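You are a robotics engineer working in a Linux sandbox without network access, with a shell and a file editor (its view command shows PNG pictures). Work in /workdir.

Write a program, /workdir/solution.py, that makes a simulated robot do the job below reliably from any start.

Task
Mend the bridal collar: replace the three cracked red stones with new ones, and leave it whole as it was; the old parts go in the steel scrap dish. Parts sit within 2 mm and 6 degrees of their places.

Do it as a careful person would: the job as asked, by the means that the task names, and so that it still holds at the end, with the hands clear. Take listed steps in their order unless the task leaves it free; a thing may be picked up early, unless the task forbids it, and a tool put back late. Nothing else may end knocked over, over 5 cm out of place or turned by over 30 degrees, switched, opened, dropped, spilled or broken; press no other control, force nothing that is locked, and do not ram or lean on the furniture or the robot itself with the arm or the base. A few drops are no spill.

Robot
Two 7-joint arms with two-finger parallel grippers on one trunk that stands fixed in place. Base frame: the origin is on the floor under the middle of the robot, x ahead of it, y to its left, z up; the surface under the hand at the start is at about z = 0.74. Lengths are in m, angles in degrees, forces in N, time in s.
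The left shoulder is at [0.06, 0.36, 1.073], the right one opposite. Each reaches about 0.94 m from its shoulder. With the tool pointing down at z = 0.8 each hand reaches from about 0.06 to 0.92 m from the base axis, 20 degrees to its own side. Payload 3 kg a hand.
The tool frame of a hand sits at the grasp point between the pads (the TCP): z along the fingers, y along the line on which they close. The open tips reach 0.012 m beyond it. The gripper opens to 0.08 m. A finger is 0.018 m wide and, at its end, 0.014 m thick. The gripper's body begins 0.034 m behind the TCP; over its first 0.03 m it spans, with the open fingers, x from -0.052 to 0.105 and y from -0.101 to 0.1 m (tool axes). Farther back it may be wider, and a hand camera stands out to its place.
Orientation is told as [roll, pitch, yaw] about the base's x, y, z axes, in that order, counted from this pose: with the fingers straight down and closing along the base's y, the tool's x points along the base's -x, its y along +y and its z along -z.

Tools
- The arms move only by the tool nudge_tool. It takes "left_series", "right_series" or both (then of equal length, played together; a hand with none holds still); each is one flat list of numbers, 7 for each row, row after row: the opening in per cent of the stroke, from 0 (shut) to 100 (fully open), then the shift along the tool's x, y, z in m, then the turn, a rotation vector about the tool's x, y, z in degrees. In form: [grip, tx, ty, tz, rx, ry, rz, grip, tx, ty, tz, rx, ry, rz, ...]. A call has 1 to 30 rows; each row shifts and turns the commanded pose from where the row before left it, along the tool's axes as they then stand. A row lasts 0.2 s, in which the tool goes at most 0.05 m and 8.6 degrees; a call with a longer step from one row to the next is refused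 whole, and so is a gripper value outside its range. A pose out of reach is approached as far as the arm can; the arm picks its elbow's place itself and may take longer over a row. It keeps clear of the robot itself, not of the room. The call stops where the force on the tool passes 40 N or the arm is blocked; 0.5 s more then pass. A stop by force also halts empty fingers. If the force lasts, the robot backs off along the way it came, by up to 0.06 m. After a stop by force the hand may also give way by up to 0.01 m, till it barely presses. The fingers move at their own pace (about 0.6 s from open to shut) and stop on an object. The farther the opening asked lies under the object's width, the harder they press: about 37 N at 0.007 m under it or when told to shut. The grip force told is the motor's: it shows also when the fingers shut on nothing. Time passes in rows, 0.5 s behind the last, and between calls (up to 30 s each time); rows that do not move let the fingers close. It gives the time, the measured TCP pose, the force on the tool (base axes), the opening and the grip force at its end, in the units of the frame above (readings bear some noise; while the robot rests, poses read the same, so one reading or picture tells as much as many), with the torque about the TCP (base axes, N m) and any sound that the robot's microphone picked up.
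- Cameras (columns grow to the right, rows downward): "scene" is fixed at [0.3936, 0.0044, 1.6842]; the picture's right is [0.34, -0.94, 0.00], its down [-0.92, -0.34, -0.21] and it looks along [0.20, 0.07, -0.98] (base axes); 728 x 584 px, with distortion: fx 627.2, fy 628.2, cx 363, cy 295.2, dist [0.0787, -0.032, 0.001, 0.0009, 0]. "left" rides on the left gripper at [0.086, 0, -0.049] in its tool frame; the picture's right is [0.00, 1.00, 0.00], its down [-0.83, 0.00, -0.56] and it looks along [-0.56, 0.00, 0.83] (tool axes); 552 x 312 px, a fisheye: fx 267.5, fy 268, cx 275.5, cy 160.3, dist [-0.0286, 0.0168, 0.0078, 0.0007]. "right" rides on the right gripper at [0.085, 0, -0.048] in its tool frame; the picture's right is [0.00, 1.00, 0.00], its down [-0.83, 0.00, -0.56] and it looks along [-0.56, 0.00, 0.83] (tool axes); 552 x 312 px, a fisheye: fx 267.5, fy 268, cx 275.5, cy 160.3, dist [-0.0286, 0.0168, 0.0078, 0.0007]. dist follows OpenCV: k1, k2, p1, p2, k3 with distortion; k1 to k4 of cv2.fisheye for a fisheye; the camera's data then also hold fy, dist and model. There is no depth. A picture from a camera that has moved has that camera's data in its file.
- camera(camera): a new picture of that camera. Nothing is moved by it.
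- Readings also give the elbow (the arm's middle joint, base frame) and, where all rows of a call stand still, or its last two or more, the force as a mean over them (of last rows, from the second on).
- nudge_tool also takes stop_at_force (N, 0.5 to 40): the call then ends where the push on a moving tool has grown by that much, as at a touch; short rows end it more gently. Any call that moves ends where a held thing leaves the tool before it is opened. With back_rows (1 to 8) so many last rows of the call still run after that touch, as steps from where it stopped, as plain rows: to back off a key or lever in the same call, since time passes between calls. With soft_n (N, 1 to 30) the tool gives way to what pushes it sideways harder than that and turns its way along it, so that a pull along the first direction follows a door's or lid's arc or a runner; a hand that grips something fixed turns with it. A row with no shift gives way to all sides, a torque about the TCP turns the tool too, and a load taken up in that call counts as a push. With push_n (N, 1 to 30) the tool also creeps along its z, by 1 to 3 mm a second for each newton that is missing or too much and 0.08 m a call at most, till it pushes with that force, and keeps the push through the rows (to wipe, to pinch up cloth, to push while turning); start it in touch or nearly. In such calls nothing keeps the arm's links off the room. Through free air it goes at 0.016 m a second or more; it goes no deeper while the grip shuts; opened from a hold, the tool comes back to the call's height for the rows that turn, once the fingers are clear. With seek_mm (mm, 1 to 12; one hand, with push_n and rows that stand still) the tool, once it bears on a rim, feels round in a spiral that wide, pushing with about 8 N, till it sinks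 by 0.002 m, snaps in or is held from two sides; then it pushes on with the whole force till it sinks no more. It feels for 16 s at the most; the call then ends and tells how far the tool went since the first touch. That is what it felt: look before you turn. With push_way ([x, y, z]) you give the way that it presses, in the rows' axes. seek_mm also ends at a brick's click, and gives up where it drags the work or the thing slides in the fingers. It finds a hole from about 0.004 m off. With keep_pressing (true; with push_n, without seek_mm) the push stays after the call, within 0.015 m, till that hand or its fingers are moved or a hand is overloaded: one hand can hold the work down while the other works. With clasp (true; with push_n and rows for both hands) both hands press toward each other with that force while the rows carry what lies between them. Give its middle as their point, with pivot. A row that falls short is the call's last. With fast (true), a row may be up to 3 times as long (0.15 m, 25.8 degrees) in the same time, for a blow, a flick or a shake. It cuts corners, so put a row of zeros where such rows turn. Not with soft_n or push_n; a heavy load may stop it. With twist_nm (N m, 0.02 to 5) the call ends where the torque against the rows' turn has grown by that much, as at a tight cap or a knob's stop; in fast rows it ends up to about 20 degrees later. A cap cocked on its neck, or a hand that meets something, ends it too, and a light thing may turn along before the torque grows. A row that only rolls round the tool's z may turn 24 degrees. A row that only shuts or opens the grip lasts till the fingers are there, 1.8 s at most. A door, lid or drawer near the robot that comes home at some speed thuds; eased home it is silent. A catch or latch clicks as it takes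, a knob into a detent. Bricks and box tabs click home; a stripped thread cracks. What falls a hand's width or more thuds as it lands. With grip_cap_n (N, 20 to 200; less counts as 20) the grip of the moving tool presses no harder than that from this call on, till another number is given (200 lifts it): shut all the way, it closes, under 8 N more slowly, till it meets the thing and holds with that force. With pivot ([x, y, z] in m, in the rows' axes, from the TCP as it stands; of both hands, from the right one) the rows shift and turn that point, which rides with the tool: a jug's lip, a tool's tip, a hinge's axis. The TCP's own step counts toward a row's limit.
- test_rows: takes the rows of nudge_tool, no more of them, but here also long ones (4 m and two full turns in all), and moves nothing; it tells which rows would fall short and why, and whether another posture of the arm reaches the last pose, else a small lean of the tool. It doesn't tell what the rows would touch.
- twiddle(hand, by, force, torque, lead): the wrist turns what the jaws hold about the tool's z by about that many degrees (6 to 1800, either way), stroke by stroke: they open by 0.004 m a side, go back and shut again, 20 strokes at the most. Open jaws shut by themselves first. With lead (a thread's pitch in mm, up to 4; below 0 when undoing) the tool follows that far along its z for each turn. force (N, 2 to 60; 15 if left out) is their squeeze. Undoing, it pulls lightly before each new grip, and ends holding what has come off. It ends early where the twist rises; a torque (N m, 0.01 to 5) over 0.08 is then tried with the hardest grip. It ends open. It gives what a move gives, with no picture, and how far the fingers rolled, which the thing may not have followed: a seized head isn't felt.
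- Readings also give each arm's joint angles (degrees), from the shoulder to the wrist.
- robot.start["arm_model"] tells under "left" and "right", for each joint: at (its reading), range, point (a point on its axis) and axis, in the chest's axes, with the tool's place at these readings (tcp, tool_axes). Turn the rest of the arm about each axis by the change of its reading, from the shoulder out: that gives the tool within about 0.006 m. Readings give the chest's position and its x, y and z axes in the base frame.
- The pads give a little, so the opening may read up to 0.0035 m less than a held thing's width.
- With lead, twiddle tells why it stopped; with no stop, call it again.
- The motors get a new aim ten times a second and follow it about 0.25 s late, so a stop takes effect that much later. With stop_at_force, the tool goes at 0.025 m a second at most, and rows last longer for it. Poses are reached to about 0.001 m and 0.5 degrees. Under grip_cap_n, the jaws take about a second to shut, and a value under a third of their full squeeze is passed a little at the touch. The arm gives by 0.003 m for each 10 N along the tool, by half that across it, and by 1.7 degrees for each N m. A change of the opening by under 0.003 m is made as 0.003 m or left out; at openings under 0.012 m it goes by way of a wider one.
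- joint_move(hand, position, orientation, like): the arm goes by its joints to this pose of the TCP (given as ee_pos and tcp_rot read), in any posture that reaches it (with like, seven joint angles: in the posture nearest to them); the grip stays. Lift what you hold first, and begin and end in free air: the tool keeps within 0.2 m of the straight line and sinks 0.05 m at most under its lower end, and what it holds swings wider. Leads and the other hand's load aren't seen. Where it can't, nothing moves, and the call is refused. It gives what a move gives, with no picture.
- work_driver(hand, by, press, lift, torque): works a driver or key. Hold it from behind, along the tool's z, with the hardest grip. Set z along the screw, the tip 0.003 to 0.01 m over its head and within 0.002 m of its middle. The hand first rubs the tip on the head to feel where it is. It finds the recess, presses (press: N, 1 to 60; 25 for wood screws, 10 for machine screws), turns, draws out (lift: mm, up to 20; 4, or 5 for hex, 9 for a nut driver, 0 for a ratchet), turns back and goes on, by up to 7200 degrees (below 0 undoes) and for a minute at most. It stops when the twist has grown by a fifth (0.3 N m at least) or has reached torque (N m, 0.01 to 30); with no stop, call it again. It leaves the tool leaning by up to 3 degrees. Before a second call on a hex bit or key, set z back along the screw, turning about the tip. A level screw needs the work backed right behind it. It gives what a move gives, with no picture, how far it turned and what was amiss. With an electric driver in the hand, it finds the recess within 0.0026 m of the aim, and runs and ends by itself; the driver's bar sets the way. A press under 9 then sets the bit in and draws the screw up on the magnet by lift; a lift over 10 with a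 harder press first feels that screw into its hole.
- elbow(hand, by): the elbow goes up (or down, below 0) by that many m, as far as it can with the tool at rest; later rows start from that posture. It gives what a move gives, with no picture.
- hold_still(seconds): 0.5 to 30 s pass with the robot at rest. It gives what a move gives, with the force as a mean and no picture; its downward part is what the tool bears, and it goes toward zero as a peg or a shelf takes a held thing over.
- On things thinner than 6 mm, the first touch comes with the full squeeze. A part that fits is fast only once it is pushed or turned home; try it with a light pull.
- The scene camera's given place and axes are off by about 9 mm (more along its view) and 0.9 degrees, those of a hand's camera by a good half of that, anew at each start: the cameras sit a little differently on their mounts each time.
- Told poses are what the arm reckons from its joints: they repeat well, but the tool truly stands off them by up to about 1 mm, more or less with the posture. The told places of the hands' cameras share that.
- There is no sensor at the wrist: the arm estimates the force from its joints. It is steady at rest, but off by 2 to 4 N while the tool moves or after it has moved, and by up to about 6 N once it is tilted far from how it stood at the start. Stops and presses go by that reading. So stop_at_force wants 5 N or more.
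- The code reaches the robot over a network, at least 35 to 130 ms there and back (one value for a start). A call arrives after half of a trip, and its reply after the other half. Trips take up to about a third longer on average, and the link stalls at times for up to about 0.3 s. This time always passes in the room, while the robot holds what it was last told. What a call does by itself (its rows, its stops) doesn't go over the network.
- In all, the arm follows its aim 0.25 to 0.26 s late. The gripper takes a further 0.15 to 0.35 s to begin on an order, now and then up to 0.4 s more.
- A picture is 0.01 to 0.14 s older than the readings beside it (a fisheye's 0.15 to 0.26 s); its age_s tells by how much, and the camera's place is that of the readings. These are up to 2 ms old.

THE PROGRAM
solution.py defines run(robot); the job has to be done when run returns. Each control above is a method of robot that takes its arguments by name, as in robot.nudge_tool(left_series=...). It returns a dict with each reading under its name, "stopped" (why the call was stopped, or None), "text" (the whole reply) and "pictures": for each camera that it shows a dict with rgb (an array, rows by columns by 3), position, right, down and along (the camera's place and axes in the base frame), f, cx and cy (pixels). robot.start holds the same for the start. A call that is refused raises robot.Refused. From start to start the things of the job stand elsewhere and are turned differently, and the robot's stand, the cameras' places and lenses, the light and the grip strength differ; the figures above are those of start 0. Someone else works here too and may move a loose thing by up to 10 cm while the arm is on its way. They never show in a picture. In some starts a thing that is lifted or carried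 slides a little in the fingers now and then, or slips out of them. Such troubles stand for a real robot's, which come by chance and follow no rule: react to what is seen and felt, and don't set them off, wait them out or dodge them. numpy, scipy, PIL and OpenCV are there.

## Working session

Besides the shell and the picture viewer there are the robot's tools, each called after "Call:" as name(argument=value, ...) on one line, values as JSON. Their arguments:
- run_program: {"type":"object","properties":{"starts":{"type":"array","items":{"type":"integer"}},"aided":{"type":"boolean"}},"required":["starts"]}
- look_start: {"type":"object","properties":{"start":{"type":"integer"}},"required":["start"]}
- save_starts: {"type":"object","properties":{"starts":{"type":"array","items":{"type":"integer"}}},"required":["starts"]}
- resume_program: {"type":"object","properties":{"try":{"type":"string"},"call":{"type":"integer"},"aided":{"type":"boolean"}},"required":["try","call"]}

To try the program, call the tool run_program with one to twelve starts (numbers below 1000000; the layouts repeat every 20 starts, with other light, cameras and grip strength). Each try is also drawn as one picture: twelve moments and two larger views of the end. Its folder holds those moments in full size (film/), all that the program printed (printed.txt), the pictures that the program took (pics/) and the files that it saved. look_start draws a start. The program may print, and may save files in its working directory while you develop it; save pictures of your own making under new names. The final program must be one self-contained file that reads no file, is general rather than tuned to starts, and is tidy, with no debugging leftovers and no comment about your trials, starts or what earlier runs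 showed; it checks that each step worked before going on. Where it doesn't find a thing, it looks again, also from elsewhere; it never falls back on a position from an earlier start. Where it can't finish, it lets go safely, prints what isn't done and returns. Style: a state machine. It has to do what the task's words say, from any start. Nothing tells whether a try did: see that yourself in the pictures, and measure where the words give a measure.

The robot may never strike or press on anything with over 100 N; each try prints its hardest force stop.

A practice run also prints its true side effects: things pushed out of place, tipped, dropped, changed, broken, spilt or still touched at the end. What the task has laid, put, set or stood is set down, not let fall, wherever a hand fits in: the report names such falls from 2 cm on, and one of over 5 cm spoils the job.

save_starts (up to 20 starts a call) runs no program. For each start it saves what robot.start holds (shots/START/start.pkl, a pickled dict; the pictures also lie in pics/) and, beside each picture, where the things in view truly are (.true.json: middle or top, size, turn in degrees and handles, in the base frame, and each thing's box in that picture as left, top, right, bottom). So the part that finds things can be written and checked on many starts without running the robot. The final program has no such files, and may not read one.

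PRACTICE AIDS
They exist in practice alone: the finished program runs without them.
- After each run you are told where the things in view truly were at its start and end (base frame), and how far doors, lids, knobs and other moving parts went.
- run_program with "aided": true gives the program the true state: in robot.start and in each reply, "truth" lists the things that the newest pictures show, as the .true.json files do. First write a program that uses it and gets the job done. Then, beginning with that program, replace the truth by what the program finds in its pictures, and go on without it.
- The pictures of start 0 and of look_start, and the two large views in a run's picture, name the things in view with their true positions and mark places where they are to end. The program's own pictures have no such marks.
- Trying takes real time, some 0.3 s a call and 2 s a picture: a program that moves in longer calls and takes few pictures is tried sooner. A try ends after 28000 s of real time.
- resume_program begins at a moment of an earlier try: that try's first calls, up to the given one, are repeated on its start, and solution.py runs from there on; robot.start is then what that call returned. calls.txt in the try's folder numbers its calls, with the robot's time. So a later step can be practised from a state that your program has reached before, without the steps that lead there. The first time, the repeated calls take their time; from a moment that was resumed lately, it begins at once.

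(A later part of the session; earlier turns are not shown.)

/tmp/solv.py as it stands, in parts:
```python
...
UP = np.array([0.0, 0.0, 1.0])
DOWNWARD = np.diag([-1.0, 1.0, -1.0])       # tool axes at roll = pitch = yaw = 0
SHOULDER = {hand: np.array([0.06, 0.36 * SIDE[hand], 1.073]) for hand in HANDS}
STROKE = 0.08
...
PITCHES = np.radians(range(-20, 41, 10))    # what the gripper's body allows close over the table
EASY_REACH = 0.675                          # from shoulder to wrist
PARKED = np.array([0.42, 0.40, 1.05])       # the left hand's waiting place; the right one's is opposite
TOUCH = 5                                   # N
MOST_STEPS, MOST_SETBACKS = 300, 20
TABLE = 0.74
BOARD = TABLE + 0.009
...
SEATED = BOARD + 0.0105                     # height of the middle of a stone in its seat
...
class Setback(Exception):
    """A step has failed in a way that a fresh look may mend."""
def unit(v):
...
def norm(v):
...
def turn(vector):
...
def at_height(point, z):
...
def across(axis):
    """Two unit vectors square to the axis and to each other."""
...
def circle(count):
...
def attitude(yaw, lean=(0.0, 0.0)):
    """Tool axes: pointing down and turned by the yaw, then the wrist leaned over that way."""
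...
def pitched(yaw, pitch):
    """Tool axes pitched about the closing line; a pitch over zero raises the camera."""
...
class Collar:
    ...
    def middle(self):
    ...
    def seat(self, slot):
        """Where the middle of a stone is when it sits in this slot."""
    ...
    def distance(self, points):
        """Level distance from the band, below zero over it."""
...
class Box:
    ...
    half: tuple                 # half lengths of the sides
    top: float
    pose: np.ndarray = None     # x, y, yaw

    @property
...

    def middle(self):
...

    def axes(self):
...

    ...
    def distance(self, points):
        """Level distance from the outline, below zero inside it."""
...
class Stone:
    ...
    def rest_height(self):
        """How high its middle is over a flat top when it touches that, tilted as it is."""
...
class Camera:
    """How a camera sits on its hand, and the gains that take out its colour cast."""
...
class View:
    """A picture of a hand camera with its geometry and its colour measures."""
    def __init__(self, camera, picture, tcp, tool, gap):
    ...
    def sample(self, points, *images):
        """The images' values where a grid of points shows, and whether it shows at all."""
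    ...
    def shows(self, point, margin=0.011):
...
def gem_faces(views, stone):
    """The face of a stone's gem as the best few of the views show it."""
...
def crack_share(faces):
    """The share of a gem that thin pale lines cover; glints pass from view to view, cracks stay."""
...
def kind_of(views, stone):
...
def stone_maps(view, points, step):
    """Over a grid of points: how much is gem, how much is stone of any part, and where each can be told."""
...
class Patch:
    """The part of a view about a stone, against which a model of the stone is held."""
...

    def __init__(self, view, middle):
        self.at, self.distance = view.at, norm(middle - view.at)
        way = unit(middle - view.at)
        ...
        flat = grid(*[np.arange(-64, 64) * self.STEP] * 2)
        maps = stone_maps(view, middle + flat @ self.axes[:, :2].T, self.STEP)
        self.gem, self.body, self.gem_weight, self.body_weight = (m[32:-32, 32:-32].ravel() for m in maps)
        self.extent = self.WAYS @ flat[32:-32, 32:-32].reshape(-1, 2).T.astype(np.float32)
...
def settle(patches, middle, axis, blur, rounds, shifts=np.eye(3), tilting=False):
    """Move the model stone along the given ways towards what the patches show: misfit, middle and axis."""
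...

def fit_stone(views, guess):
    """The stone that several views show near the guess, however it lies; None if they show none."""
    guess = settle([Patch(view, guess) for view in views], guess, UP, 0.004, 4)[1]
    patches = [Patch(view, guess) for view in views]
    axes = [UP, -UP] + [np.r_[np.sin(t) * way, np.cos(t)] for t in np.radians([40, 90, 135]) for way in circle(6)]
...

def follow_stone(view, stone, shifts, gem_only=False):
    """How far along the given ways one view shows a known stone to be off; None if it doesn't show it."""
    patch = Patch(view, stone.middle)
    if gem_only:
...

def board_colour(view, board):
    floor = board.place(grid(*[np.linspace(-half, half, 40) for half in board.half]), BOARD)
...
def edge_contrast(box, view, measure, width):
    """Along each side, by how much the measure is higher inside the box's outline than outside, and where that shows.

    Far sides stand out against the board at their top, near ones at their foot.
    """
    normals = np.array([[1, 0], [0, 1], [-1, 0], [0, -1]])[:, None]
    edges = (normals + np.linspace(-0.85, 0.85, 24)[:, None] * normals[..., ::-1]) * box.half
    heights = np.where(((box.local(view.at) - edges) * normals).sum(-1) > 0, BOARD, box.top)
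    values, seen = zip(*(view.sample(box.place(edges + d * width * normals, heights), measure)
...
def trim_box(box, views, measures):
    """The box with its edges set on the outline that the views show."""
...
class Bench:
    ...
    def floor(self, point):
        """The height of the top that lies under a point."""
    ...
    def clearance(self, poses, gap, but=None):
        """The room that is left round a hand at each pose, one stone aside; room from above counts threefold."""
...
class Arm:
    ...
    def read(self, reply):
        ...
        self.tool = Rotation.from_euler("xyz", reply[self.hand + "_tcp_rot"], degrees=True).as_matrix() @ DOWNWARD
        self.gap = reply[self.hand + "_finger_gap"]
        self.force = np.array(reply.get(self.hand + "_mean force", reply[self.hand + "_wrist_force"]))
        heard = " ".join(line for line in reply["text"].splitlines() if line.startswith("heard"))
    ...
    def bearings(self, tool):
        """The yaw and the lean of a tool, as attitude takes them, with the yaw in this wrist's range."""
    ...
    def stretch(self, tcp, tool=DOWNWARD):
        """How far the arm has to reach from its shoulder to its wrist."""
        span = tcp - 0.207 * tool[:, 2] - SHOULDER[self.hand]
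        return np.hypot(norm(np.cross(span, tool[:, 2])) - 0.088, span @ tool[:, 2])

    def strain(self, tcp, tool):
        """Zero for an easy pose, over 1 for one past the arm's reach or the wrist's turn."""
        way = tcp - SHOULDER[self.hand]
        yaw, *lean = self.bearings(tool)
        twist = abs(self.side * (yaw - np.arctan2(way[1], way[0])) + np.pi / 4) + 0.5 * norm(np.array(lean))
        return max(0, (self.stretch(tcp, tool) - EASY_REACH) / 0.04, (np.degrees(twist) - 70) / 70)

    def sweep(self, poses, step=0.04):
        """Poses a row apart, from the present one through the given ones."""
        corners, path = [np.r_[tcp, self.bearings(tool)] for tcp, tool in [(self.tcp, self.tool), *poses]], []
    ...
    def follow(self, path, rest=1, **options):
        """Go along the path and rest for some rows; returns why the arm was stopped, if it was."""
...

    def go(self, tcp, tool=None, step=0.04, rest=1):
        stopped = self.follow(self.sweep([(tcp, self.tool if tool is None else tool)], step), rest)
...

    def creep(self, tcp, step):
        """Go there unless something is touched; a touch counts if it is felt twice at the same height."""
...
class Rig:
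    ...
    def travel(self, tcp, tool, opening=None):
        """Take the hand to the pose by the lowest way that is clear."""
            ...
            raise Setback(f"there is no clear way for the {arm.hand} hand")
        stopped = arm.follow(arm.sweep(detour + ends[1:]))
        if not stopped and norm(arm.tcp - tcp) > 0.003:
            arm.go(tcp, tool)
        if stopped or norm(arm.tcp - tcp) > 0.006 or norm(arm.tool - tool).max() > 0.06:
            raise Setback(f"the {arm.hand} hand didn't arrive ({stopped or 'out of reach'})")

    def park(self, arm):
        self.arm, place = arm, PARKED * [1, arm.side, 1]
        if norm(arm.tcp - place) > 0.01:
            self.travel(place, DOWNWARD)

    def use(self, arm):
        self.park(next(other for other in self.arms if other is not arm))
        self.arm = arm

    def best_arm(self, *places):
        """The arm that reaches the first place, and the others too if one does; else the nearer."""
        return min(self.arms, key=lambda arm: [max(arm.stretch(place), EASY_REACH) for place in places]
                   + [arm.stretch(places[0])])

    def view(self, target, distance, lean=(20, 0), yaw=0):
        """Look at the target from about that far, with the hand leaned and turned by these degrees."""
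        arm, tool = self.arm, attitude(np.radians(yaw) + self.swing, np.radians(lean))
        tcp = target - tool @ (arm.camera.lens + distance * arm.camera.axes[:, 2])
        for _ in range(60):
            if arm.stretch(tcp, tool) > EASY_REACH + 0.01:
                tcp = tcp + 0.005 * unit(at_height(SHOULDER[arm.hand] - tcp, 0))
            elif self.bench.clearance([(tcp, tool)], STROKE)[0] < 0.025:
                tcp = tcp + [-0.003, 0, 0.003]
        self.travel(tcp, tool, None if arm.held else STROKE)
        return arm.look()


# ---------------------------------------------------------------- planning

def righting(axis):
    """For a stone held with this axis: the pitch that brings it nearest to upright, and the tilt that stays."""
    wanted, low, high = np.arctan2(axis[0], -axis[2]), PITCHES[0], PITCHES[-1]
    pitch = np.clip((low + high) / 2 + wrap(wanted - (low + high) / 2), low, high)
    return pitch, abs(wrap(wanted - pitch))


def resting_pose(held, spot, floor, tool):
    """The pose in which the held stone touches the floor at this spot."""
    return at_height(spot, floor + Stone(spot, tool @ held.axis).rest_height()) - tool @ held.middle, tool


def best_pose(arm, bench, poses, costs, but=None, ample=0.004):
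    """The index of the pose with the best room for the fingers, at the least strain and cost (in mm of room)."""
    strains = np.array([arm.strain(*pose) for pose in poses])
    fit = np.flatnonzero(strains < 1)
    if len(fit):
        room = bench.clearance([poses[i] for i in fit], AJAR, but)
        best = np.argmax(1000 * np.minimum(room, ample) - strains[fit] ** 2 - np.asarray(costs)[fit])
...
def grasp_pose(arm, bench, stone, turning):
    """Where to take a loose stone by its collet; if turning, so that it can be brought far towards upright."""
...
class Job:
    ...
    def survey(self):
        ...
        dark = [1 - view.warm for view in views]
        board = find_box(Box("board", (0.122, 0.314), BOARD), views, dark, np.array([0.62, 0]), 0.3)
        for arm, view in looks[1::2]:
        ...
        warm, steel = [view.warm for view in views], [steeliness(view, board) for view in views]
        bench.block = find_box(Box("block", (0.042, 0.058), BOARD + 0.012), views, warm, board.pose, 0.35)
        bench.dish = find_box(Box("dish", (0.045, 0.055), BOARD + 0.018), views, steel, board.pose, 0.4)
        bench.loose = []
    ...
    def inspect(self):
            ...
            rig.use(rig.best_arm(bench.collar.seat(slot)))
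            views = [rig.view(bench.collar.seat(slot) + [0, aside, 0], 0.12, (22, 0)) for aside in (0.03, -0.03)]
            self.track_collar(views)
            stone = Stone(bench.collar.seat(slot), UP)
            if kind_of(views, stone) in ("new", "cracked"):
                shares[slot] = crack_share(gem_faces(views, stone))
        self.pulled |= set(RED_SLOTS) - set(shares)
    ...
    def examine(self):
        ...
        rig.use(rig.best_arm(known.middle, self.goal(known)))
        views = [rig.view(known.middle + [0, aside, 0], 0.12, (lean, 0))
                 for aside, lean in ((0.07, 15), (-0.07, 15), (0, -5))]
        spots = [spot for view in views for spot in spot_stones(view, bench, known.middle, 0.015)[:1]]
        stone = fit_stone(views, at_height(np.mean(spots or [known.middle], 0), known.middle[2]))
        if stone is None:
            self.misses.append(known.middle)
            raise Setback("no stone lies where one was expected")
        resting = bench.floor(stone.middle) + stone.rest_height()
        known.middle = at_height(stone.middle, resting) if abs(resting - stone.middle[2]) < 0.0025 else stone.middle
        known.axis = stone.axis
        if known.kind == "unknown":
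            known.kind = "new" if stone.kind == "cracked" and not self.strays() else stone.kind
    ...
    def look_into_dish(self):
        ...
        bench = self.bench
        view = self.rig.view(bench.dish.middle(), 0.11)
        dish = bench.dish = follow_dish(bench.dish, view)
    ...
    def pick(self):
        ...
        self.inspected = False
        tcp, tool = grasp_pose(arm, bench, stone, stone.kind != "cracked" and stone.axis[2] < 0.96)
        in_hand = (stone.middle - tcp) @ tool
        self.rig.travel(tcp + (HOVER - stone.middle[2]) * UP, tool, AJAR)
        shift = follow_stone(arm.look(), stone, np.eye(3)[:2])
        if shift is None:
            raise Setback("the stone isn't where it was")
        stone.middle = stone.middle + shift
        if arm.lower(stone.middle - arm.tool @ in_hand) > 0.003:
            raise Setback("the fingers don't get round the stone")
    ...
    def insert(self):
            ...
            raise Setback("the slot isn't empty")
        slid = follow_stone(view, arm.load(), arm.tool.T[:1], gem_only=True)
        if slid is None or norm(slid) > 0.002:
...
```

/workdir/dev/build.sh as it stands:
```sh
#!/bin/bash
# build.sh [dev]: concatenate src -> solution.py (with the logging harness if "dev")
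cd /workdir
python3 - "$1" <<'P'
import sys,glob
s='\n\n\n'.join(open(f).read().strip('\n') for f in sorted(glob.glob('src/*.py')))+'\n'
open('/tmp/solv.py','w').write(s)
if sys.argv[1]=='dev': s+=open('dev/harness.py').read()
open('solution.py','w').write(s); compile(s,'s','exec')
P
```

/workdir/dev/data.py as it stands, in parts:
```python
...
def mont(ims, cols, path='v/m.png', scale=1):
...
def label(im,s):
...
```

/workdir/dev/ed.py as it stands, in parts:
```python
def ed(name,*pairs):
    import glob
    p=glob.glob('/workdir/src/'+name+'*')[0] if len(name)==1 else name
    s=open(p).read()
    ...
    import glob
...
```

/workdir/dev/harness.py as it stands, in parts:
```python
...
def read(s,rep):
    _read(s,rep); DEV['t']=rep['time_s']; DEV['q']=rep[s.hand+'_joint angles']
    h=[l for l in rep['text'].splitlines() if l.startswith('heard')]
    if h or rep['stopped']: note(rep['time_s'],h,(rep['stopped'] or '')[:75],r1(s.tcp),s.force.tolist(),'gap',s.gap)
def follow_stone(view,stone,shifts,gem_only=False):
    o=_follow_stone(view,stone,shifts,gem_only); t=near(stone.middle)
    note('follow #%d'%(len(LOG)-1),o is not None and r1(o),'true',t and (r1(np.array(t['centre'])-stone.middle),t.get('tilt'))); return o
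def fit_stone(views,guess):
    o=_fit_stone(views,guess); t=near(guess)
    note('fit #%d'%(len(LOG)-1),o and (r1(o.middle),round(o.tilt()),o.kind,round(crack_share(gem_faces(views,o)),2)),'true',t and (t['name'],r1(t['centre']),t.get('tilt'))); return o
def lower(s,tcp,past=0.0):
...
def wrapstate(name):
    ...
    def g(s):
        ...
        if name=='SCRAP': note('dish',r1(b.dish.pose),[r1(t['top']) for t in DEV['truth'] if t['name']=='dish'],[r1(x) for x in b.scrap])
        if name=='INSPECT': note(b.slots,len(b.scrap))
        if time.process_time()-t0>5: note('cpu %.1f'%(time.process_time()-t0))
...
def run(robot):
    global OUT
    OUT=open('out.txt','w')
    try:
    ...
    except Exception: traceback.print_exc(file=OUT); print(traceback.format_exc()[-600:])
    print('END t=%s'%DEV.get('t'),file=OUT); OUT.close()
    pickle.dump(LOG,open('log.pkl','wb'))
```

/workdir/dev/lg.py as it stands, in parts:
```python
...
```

Call:
resume_program(try="013_start1", call=175, aided=true)

```text
start 1: the program crashed; ended at 256 s after 16 calls; force stops 0; side effects: none; picture: runs/015_start1/film.png
truly, at the start (base frame, m): bridal collar middle [0.706, 0.084, 0.752], turned -83.0 degrees; red stone middle [0.711, 0.173, 0.76], turned -83.0 degrees; white stone middle [0.679, 0.162, 0.76], turned -83.0 degrees; red stone middle [0.656, 0.432, 0.748], turned 177.0 degrees; green stone middle [0.64, 0.109, 0.76], turned -83.0 degrees; red stone middle [0.738, 0.331, 0.757], turned 90.0 degrees; green stone middle [0.648, 0.044, 0.76], turned -83.0 degrees; red stone middle [0.67, 0.018, 0.76], turned -83.0 degrees; white stone middle [0.699, 0.002, 0.76], turned -83.0 degrees; red stone middle [0.671, 0.378, 0.757], turned -103.0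 degrees; cracked red stone middle [0.654, 0.139, 0.76], turned -83.0 degrees; cracked red stone middle [0.637, 0.075, 0.76], turned -83.0 degrees; cracked red stone middle [0.733, -0.001, 0.76], turned -83.0 degrees; dish top [0.64, -0.118, 0.753], turned -91.0 degrees; steel scrap dish middle [0.64, -0.118, 0.758], turned -91.0 degrees; pink stone middle [0.631, 0.292, 0.765], turned 89.0 degrees
truly, at the end (base frame, m): bridal collar middle [0.706, 0.084, 0.752], turned -83.0 degrees; red stone middle [0.711, 0.173, 0.76], turned -83.0 degrees; white stone middle [0.679, 0.162, 0.76], turned -83.0 degrees; red stone middle [0.656, 0.432, 0.748], turned 177.0 degrees; green stone middle [0.64, 0.109, 0.76], turned -83.0 degrees; red stone middle [0.478, -0.008, 0.748], turned 98.0 degrees; green stone middle [0.648, 0.044, 0.76], turned -83.0 degrees; red stone middle [0.67, 0.018, 0.76], turned -83.0 degrees; white stone middle [0.699, 0.002, 0.76], turned -83.0 degrees; red stone middle [0.671, 0.378, 0.757], turned -103.0 degrees; cracked red stone middle [0.654, 0.139, 0.76], turned -83.0 degrees; cracked red stone middle [0.637, 0.075, 0.76], turned -83.0 degrees; cracked red stone middle [0.733, -0.001, 0.76], turned -83.0 degrees; dish top [0.64, -0.118, 0.753], turned -91.0 degrees; steel scrap dish middle [0.64, -0.118, 0.758], turned -91.0 degrees; pink stone middle [0.631, 0.292, 0.765], turned 89.0 degrees
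 1.3551] [-46.6, 23.5, 75.9, 137.0, -24.8, 47.7, 33.0] 
234.8 [ 449. -155.  949.] [ 9. 12.  1.] el [0.1679, -0.4172, 1.3759] [-69.9, 18.3, 96.5, 138.4, -15.5, 56.2, 29.6] stopped in row 2 (right hand): the arm was blocked; the comm
236.1 [ 449. -154.  950.] [ 9. 12.  1.] el [0.134, -0.3492, 1.3911] [-91.0, 4.6, 117.3, 138.8, 1.1, 54.6, 16.8] 
time_s: 236.1
left_ee_pos: [0.4177, 0.3999, 1.0492]
left_tcp_rot: [-0.2, -0.2, 0.5]
left_wrist_force: [0.1, 0.3, 1.1]
left_wrist_torque: [0.1, -0.08, 0.1]
left_finger_gap: 0.08
left_grip_force: 0.1
left_joint angles: [-34.7, -36.2, 27.0, 153.0, 18.0, 61.2, -20.8]
left_elbow: [-0.023, 0.257, 1.371]
r
every row is in reach dict_keys(['stopped', 'text', 'every row is in reach', 'truth', 'pictures'])
right hand would fall short: row 1 (row 1: the arm is stretched; short by 0.261 m and 0.0 degrees; no clear posture reaches the last pose from here)
240.3 [ 421. -400. 1050.] [ 0. -0. -0.] el [-0.037, -0.354, 1.3849] [-4.7, -31.9, -1.6, 153.0, -0.8, 58.8, -5.6] 
244.7 [479. 189. 798.] [30.  0.  0.] el [0.275, -0.168, 1.2269] [36.3, 48.0, 19.1, 91.3, -20.5, 44.4, 34.6] 
245.7 [480. 189. 798.] [30.  0.  0.] el [0.2591, -0.1552, 1.2311] [42.4, 46.6, 11.8, 91.7, -12.6, 43.1, 30.1] 
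247.8 [480. -10. 801.] [30.  0. -0.] el [0.2469, -0.2461, 1.315] [27.0, 27.7, 11.7, 126.7, -11.6, 26.7, 17.6] 
248.7 [480. -10. 800.] [30.  0. -0.] el [0.2469, -0.2461, 1.315] [27.0, 27.8, 11.7, 126.7, -11.6, 26.8, 17.6] 
250.5 [ 419. -200.  800.] [-0. -0. -0.] el [0.196, -0.3079, 1.3651] [18.3, 11.9, 4.7, 156.4, -4.2, 11.4, 27.2] 
251.3 [ 419. -200.  800.] [-0. -0. -0.] el [0.196, -0.3079, 1.3651] [18.3, 11.9, 4.6, 156.4, -4.3, 11.4, 27.3] 
256.3 [ 596. -297.  800.] [147.   0.   0.] el [0.28, -0.4162, 1.3079] [-24.3, 30.6, 28.6, 126.9, -30.8, 29.4, -119.0] stopped in row 22 (right hand): the arm was blocked (forearm
Traceback (most recent call last):
  File "solution.py", line 1267, in run
    arm.go(np.array(p),attitude(np.radians(y)))
    ~~~~~~^^^^^^^^^^^^^^^^^^^^^^^^^^^^^^^^^^^^^
  File "solution.py", line 701, in go
    raise Setback(f"the {self.hand} arm was {stopped}")
<run_path>.Setback: the right arm was stopped in row 22 (right hand): the arm was blocked (forearm on something outside); the commanded pose is now the measured one
```

```bash
cd /workdir; head -5 runs/015_start1/printed.txt; cat > dev/t16.py <<'E'
from lg import *
import glob,json
ims=[]
xx,yy=np.meshgrid(1.2-np.arange(250)*0.004,0.2-np.arange(300)*0.004,indexing='ij')
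P=np.stack([xx,yy,np.full_like(xx,0.74)],-1)
for s in range(20):
    st=pickle.load(open(f'shots/{s}/start.pkl','rb')); p=st['pictures']['right']
    tcp=np.array(st['right_ee_pos']); R=Rotation.from_euler('xyz',st['right_tcp_rot'],degrees=True).as_matrix()@DOWNWARD
    cam=Camera((p['position']-tcp)@R,R.T@np.transpose([p['right'],p['down'],p['along']]),np.ones(3))
    v=View(cam,p,tcp,R,0.08); im,w,seen=v.sample(P,v.rgb,v.warm)
    im=np.clip(im,0,255).astype(np.uint8)
    for y in(-0.4,-0.5,-0.6,-0.7,-0.8): im[::4,int((0.2-y)/0.004)]=(255,0,0) if y!=-0.5 else (0,255,0)
    ims.append(label(im,s))
mont(ims,5)
E
python3 dev/t16.py
```

```text
230.3 [477. -10. 800.] [30. -0.  0.] el [0.314, -0.3441, 1.277] [-10.2, 40.5, 47.8, 123.9, -51.6, 38.3, 44.5] 
231.8 [468. -62. 853.] [22.  5.  0.] el [0.275, -0.384, 1.3178] [-25.6, 32.2, 59.3, 131.2, -39.2, 42.7, 39.9] 
232.8 [ 459. -115.  904.] [15.  9. -0.] el [0.2171, -0.4101, 1.3551] [-46.6, 23.5, 75.9, 137.0, -24.8, 47.7, 33.0] 
234.8 [ 449. -155.  949.] [ 9. 12.  1.] el [0.1679, -0.4172, 1.3759] [-69.9, 18.3, 96.5, 138.4, -15.5, 56.2, 29.6] stopped in row 2 (right hand): the arm was blocked; the comm
236.1 [ 449. -154.  950.] [ 9. 12.  1.] el [0.134, -0.3492, 1.3911] [-91.0, 4.6, 117.3, 138.8, 1.1, 54.6, 16.8] 
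```

View /workdir/v/m.png

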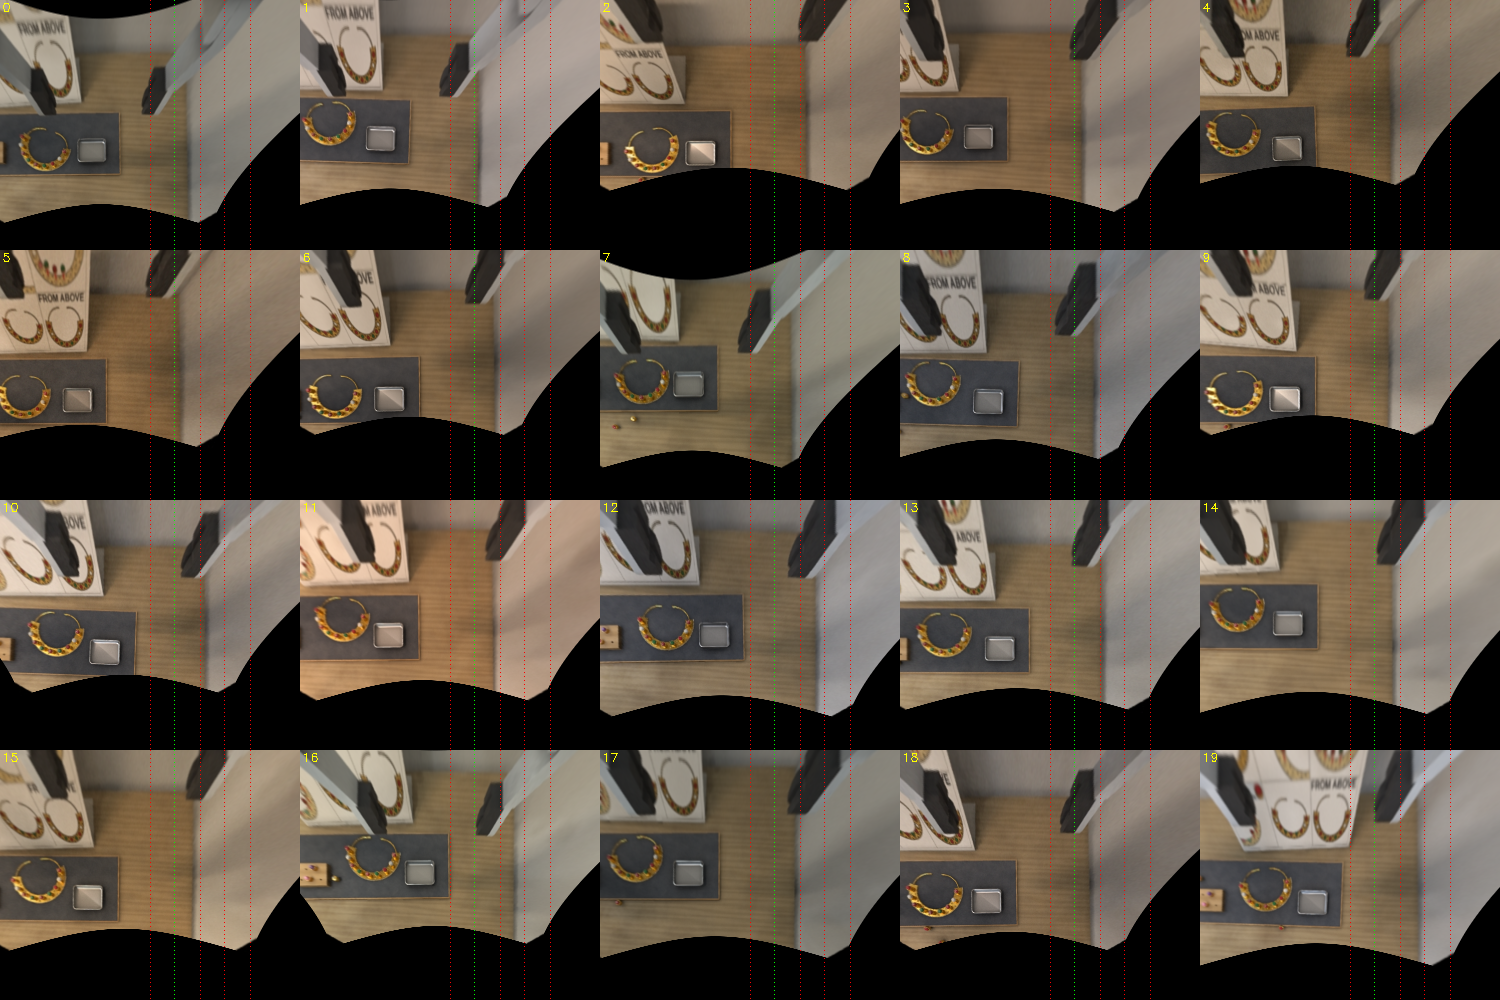

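```bash
cd /workdir/dev; python3 - <<'E'
from ed import *
ed('a','''PARKED = np.array([0.42, 0.40, 1.05])       # the left hand's waiting place; the right one's is opposite
''','''PARKED = {"left": np.array([0.42, 0.40, 1.08]), "right": np.array([0.42, -0.34, 1.08])}
ELBOW_ROOM = {"left": 0.52, "right": 0.39}  # how far out an elbow may go: a wall stands close on the right
''',
'''    top: float
''','''    top: float
    foot: float                 # the height at which a side that faces the camera stands out against the board
''')
ed('b','''outside, and where that shows.

    Far sides stand out against the board at their top, near ones at their foot.
    """''','''outside, and where that shows."""''',
'> 0, BOARD, box.top)','> 0, box.foot, box.top)',
'''    def __init__(self, view, middle):
''','''    def __init__(self, view, middle, collar):
''',
'''        maps = stone_maps(view, middle + flat @ self.axes[:, :2].T, self.STEP)
''','''        points = middle + flat @ self.axes[:, :2].T
        *maps, telling = stone_maps(view, points, self.STEP)
        ways = unit(points - view.at)
        for z in (collar.top, SEATED + 0.004):      # gold can't be told from the collar's gold behind it
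            telling = telling * (collar.distance(view.at + ways * ((z - view.at[2]) / ways[..., 2:])) > 0)
        maps.append(telling)
''',
'def fit_stone(views, guess):','def fit_stone(views, guess, collar):',
'settle([Patch(view, guess) for','settle([Patch(view, guess, collar) for',
'patches = [Patch(view, guess) for','patches = [Patch(view, guess, collar) for',
'def follow_stone(view, stone, shifts, gem_only=False):','def follow_stone(view, stone, collar, shifts, gem_only=False):',
'patch = Patch(view, stone.middle)','patch = Patch(view, stone.middle, collar)',
'''def board_colour(''','''def shows_stone(view, stone):
    """Whether the colours of a stone show all over the place where it should be."""
    points = stone.middle + 0.005 * circle(16) @ across(unit(stone.middle - view.at))
    red, gold, _ = view.sample(points[None], view.red, view.gold)
    return ((red > 0.27) | (gold > 0.45)).mean() > 0.6


def board_colour(''')
ed('c','''        self.gap = reply[self.hand + "_finger_gap"]
''','''        self.gap, self.elbow = reply[self.hand + "_finger_gap"], np.array(reply[self.hand + "_elbow"])
''')
between('c','    def strain(self','    def sweep','''    def strain(self, tcp, tool):
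        """Zero for an easy pose; over 1 for one that is too far or too near, or bends or twists the wrist too much."""
        way, stretch = unit((tcp - SHOULDER[self.hand])[:2]), self.stretch(tcp, tool)
        yaw, *lean = np.degrees(self.bearings(tool))
        bend = 115 * stretch - 25 + way @ lean
        twist = abs(self.side * (yaw - np.degrees(np.arctan2(way[1], way[0]))) + 45) + abs([-way[1], way[0]] @ np.array(lean))
        return max(0, (stretch - EASY_REACH) / 0.04, (0.4 - stretch) / 0.12, (15 - bend) / 35, (twist - 70) / 70)

''')
ed('c','''    def go(self, tcp''','''    def mind_elbow(self):
        """Raise the elbow if it has swung aside; returns for how many rows it can't come too far out."""
        shoulder = SHOULDER[self.hand]
        outward = self.side * unit(np.cross(UP, self.tcp - WRIST * self.tool[:, 2] - shoulder))
        swung = (self.elbow - shoulder) @ outward
        if abs(swung) > 0.07 or (swung > 0.01 and self.side * self.elbow[1] > ELBOW_ROOM[self.hand] - 0.04):
            self.read(self.robot.elbow(hand=self.hand, by=0.3))
        return int(np.clip((ELBOW_ROOM[self.hand] - self.side * self.elbow[1]) / 0.01, 3, 15))

    def go(self, tcp''','tcp - 0.207 * tool[:, 2]','tcp - WRIST * tool[:, 2]',
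'''        stopped = arm.follow(arm.sweep(detour + ends[1:]))
        if not stopped and norm(arm.tcp - tcp) > 0.003:
            arm.go(tcp, tool)
        if stopped or norm(arm.tcp - tcp) > 0.006 or norm(arm.tool - tool).max() > 0.06:
            raise Setback(f"the {arm.hand} hand didn't arrive ({stopped or 'out of reach'})")
''','''        path = arm.sweep(detour + ends[1:])
        while path:
            rows = arm.mind_elbow()
            arm.move(path[:rows], rest=int(rows >= len(path)))
            path = path[rows:]
        if norm(arm.tcp - tcp) > 0.003:
            arm.go(tcp, tool)
        if norm(arm.tcp - tcp) > 0.006 or norm(arm.tool - tool).max() > 0.06:
            raise Setback(f"the {arm.hand} hand doesn't reach its place")
''',
'''        self.arm, place = arm, PARKED * [1, arm.side, 1]
        if norm(arm.tcp - place) > 0.01:
            self.travel(place, DOWNWARD)
''','''        self.arm = arm
        if norm(arm.tcp - PARKED[arm.hand]) > 0.01:
            self.travel(PARKED[arm.hand], DOWNWARD)
''',
'''and the others too if one does; else the nearer."""
        return min(self.arms, key=lambda arm: [max(arm.stretch(place), EASY_REACH) for place in places]
                   + [arm.stretch(places[0])])
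''','''and the others too if one does; the left one if both do."""
        return min(self.arms, key=lambda arm: [max(arm.stretch(place), EASY_REACH) for place in places])
''')
between('c','    def go(self','    def creep','''    def move(self, path, rest=1):
        stopped = self.follow(path, rest)
        if stopped:
            raise Setback(f"the {self.hand} arm was {stopped}")

    def go(self, tcp, tool=None, step=0.04, rest=1):
        self.move(self.sweep([(tcp, self.tool if tool is None else tool)], step), rest)

''')
between('c','    def view(self','# ----','''    def view(self, target, distance, lean=(20, 0), yaw=0):
        """Look towards the target from about that far, with the hand leaned and turned by these degrees."""
        arm, tool = self.arm, attitude(np.radians(yaw) + self.swing, np.radians(lean))
        tcp = target - tool @ (arm.camera.lens + distance * arm.camera.axes[:, 2])
        for _ in range(60):
            if arm.stretch(tcp, tool) > EASY_REACH + 0.01:
                tcp = tcp + 0.005 * unit(at_height(SHOULDER[arm.hand] - tcp, 0))
            elif self.bench.clearance([(tcp, tool)], STROKE)[0] < 0.025:
                tcp = tcp + [-0.003, 0, 0.003]
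        self.travel(tcp, tool, STROKE)
        return arm.look()

    def peer(self, target, offset):
        """Look at the target with the lens at this offset from it, or as near to there as the hand gets."""
        arm, lens = self.arm, target + turn(2 * self.swing * UP) @ offset
        tools = np.array([pitched(yaw, pitch) for yaw, pitch in product(np.radians(range(0, 360, 15)), PITCHES[1:])])
        turns = np.array([norm(arm.bearings(tool) - arm.bearings(arm.tool)) for tool in tools])
        for _ in range(15):
            right, down, along = (unit(target - lens) @ tools @ arm.camera.axes).T
            aside = (np.arctan2(right, along) / 0.6) ** 2 + (np.arctan2(down, along) / 0.2 + 0.45) ** 2
            poses = [(lens - tool @ arm.camera.lens, tool) for tool in tools]
            costs = np.where(aside < 1.5, aside + 0.5 * turns, np.inf)
            costs[self.bench.clearance(poses, STROKE) < 0.02] = np.inf
            strains = np.array([arm.strain(*pose) for pose in poses])
            costs = np.where(strains < 0.8, costs + 2 * strains ** 2, np.inf)
            if costs.min() < np.inf:
                self.travel(*poses[costs.argmin()], None if arm.held else STROKE)
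                return arm.look()
            lens = lens + 0.01 * unit(SHOULDER[arm.hand] - lens) + 0.003 * UP
        raise Setback(f"the {arm.hand} hand can't look there")


''')
ed('a','''EASY_REACH''','''WRIST = 0.207                               # from the wrist's joints to the TCP
EASY_REACH''')
ed('d','Box("board", (0.122, 0.314), BOARD)','Box("board", (0.122, 0.314), BOARD, BOARD)','(0.042, 0.058), BOARD + 0.012)','(0.042, 0.058), BOARD + 0.012, BOARD)','(0.045, 0.055), BOARD + 0.018)','(0.045, 0.055), BOARD + 0.018, BOARD + 0.018)',
'''[rig.view(bench.collar.seat(slot) + [0, aside, 0], 0.12, (22, 0)) for aside in (0.03, -0.03)]''','''[rig.peer(bench.collar.seat(slot), [-0.03, aside, 0.115]) for aside in (0.025, -0.025)]''',
'''            if kind_of(views, stone) in ("new", "cracked"):
''','''            kind = kind_of(views, stone)
            if kind == "unknown":
                raise Setback(f"slot {slot} isn't in view")
            if kind != "other":
''',
'''        views = [rig.view(known.middle + [0, aside, 0], 0.12, (lean, 0))
                 for aside, lean in ((0.07, 15), (-0.07, 15), (0, -5))]
''','''        offsets = [-0.03, 0.07, 0.115], [-0.09, 0, 0.095], [-0.03, -0.07, 0.115]
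        views = [rig.peer(known.middle, offset) for offset in offsets]
''',
'known.middle[2]))\n','known.middle[2]), bench.collar)\n',
'''        resting = bench.floor(stone.middle) + stone.rest_height()
        known.middle = at_height(stone.middle, resting) if abs(resting - stone.middle[2]) < 0.0025 else stone.middle
        known.axis = stone.axis
''','''        known.middle, known.axis = stone.middle, stone.axis
        for resting in np.array([TABLE, BOARD]) + stone.rest_height():
            if abs(resting - stone.middle[2]) < 0.0025:
                known.middle = at_height(stone.middle, resting)
        if bench.block.distance(stone.middle) < 0.04:
            bench.block = trim_box(bench.block, views, [view.warm for view in views])
''',
'view = self.rig.view(bench.dish.middle(), 0.11)','view = self.rig.peer(bench.dish.middle(), [-0.002, 0, 0.125])',
'''        tcp, tool = grasp_pose(arm, bench, stone, stone.kind != "cracked" and stone.axis[2] < 0.96)
''','''        upright = stone.axis[2] > 0.96
        tcp, tool = grasp_pose(arm, bench, stone, not upright and stone.kind != "cracked")
''',
'''        shift = follow_stone(arm.look(), stone, np.eye(3)[:2])
        if shift is None:
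            raise Setback("the stone isn't where it was")
        stone.middle = stone.middle + shift
''','''        view = arm.look()
        shift = follow_stone(view, stone, bench.collar, np.eye(3)[:2]) if upright else None
        if shift is not None:
            stone.middle = stone.middle + shift
        elif not shows_stone(view, stone):
            raise Setback("the stone isn't where it was")
''',
'follow_stone(view, arm.load(), arm.tool','follow_stone(view, arm.load(), bench.collar, arm.tool')
ed('/workdir/dev/harness.py','def follow_stone(view,stone,shifts','def follow_stone(view,stone,col,shifts','_follow_stone(view,stone,shifts','_follow_stone(view,stone,col,shifts','def fit_stone(views,guess)','def fit_stone(views,guess,col)','_fit_stone(views,guess)','_fit_stone(views,guess,col)',
"DEV['t']=rep['time_s'];","DEV['t']=rep['time_s']; DEV[s.hand]=max(DEV.get(s.hand,0),abs(s.elbow[1]));",
"print('END t=%s'%DEV.get('t')","print('END t=%s'%DEV.get('t'),'elbows',DEV['left'],DEV['right']",
"        if name=='INSPECT'","        if name=='EXAMINE' and b.block.distance(s.stone.middle)<0.04: note('block',r1(b.block.pose),[(r1(t['centre']),t['yaw']) for t in DEV['truth'] if t['name']=='stone holder'])\n        if name=='INSPECT'",
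"round(crack_share(gem_faces(views,o)),2)","round(float(crack_share(gem_faces(views,o))),2)",
"    OUT=open('out.txt','w')","    OUT=open('out.txt','w'); globals()['MOST_SETBACKS']=6; globals()['MOST_STEPS']=130")
E
cd ..; dev/build.sh dev; cat > dev/t17.py <<'E'
from lg import *
for r in ('012_start0','013_start8','013_start16','013_start1'):
    L=load(r); o=[]
    for i,x in enumerate(L):
        if x['state']=='PICK':
            v=mk(x); T=[t for t in x['truth'] if 'stone' in t['name'] and 'holder' not in t['name']]
            t=min(T,key=lambda t:norm(np.array(t['centre'])+[0,0,0.04]-x['tcp'])); p=np.array(t['centre'])
            def sc(p):
                pts=p+0.005*circle(16)@across(unit(p-v.at)); red,gold,_=v.sample(pts[None],v.red,v.gold); return round(float(((red>0.27)|(gold>0.45)).mean()),2)
            o.append((t['tilt'],sc(p),sc(p+[0.0,0.02,0])))
    print(r,o[:12])
E
python3 dev/t17.py
```

```text
012_start0 [(0, 1.0, 0.0), (0, 0.94, 0.0), (0, 0.88, 0.0), (0, 0.75, 0.0), (0, 0.88, 0.0), (0, 0.81, 0.0), (0, 0.94, 0.0), (0, 1.0, 0.0), (0, 0.88, 0.0), (0, 0.75, 0.0), (0, 0.88, 0.0), (0, 0.75, 0.0)]
013_start8 [(138, 0.94, 0.06), (138, 1.0, 0.0), (138, 0.94, 0.0), (138, 0.94, 0.0), (138, 0.88, 0.12), (138, 1.0, 0.0), (138, 0.94, 0.0), (138, 1.0, 0.0), (138, 0.94, 0.12), (138, 0.94, 0.0), (138, 0.94, 0.0), (138, 0.94, 0.06)]Traceback (most recent call last):
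  File "/workdir/dev/t17.py", line 7, in <module>
    t=min(T,key=lambda t:norm(np.array(t['centre'])+[0,0,0.04]-x['tcp'])); p=np.array(t['centre'])
ValueError: min() iterable argument is empty
```

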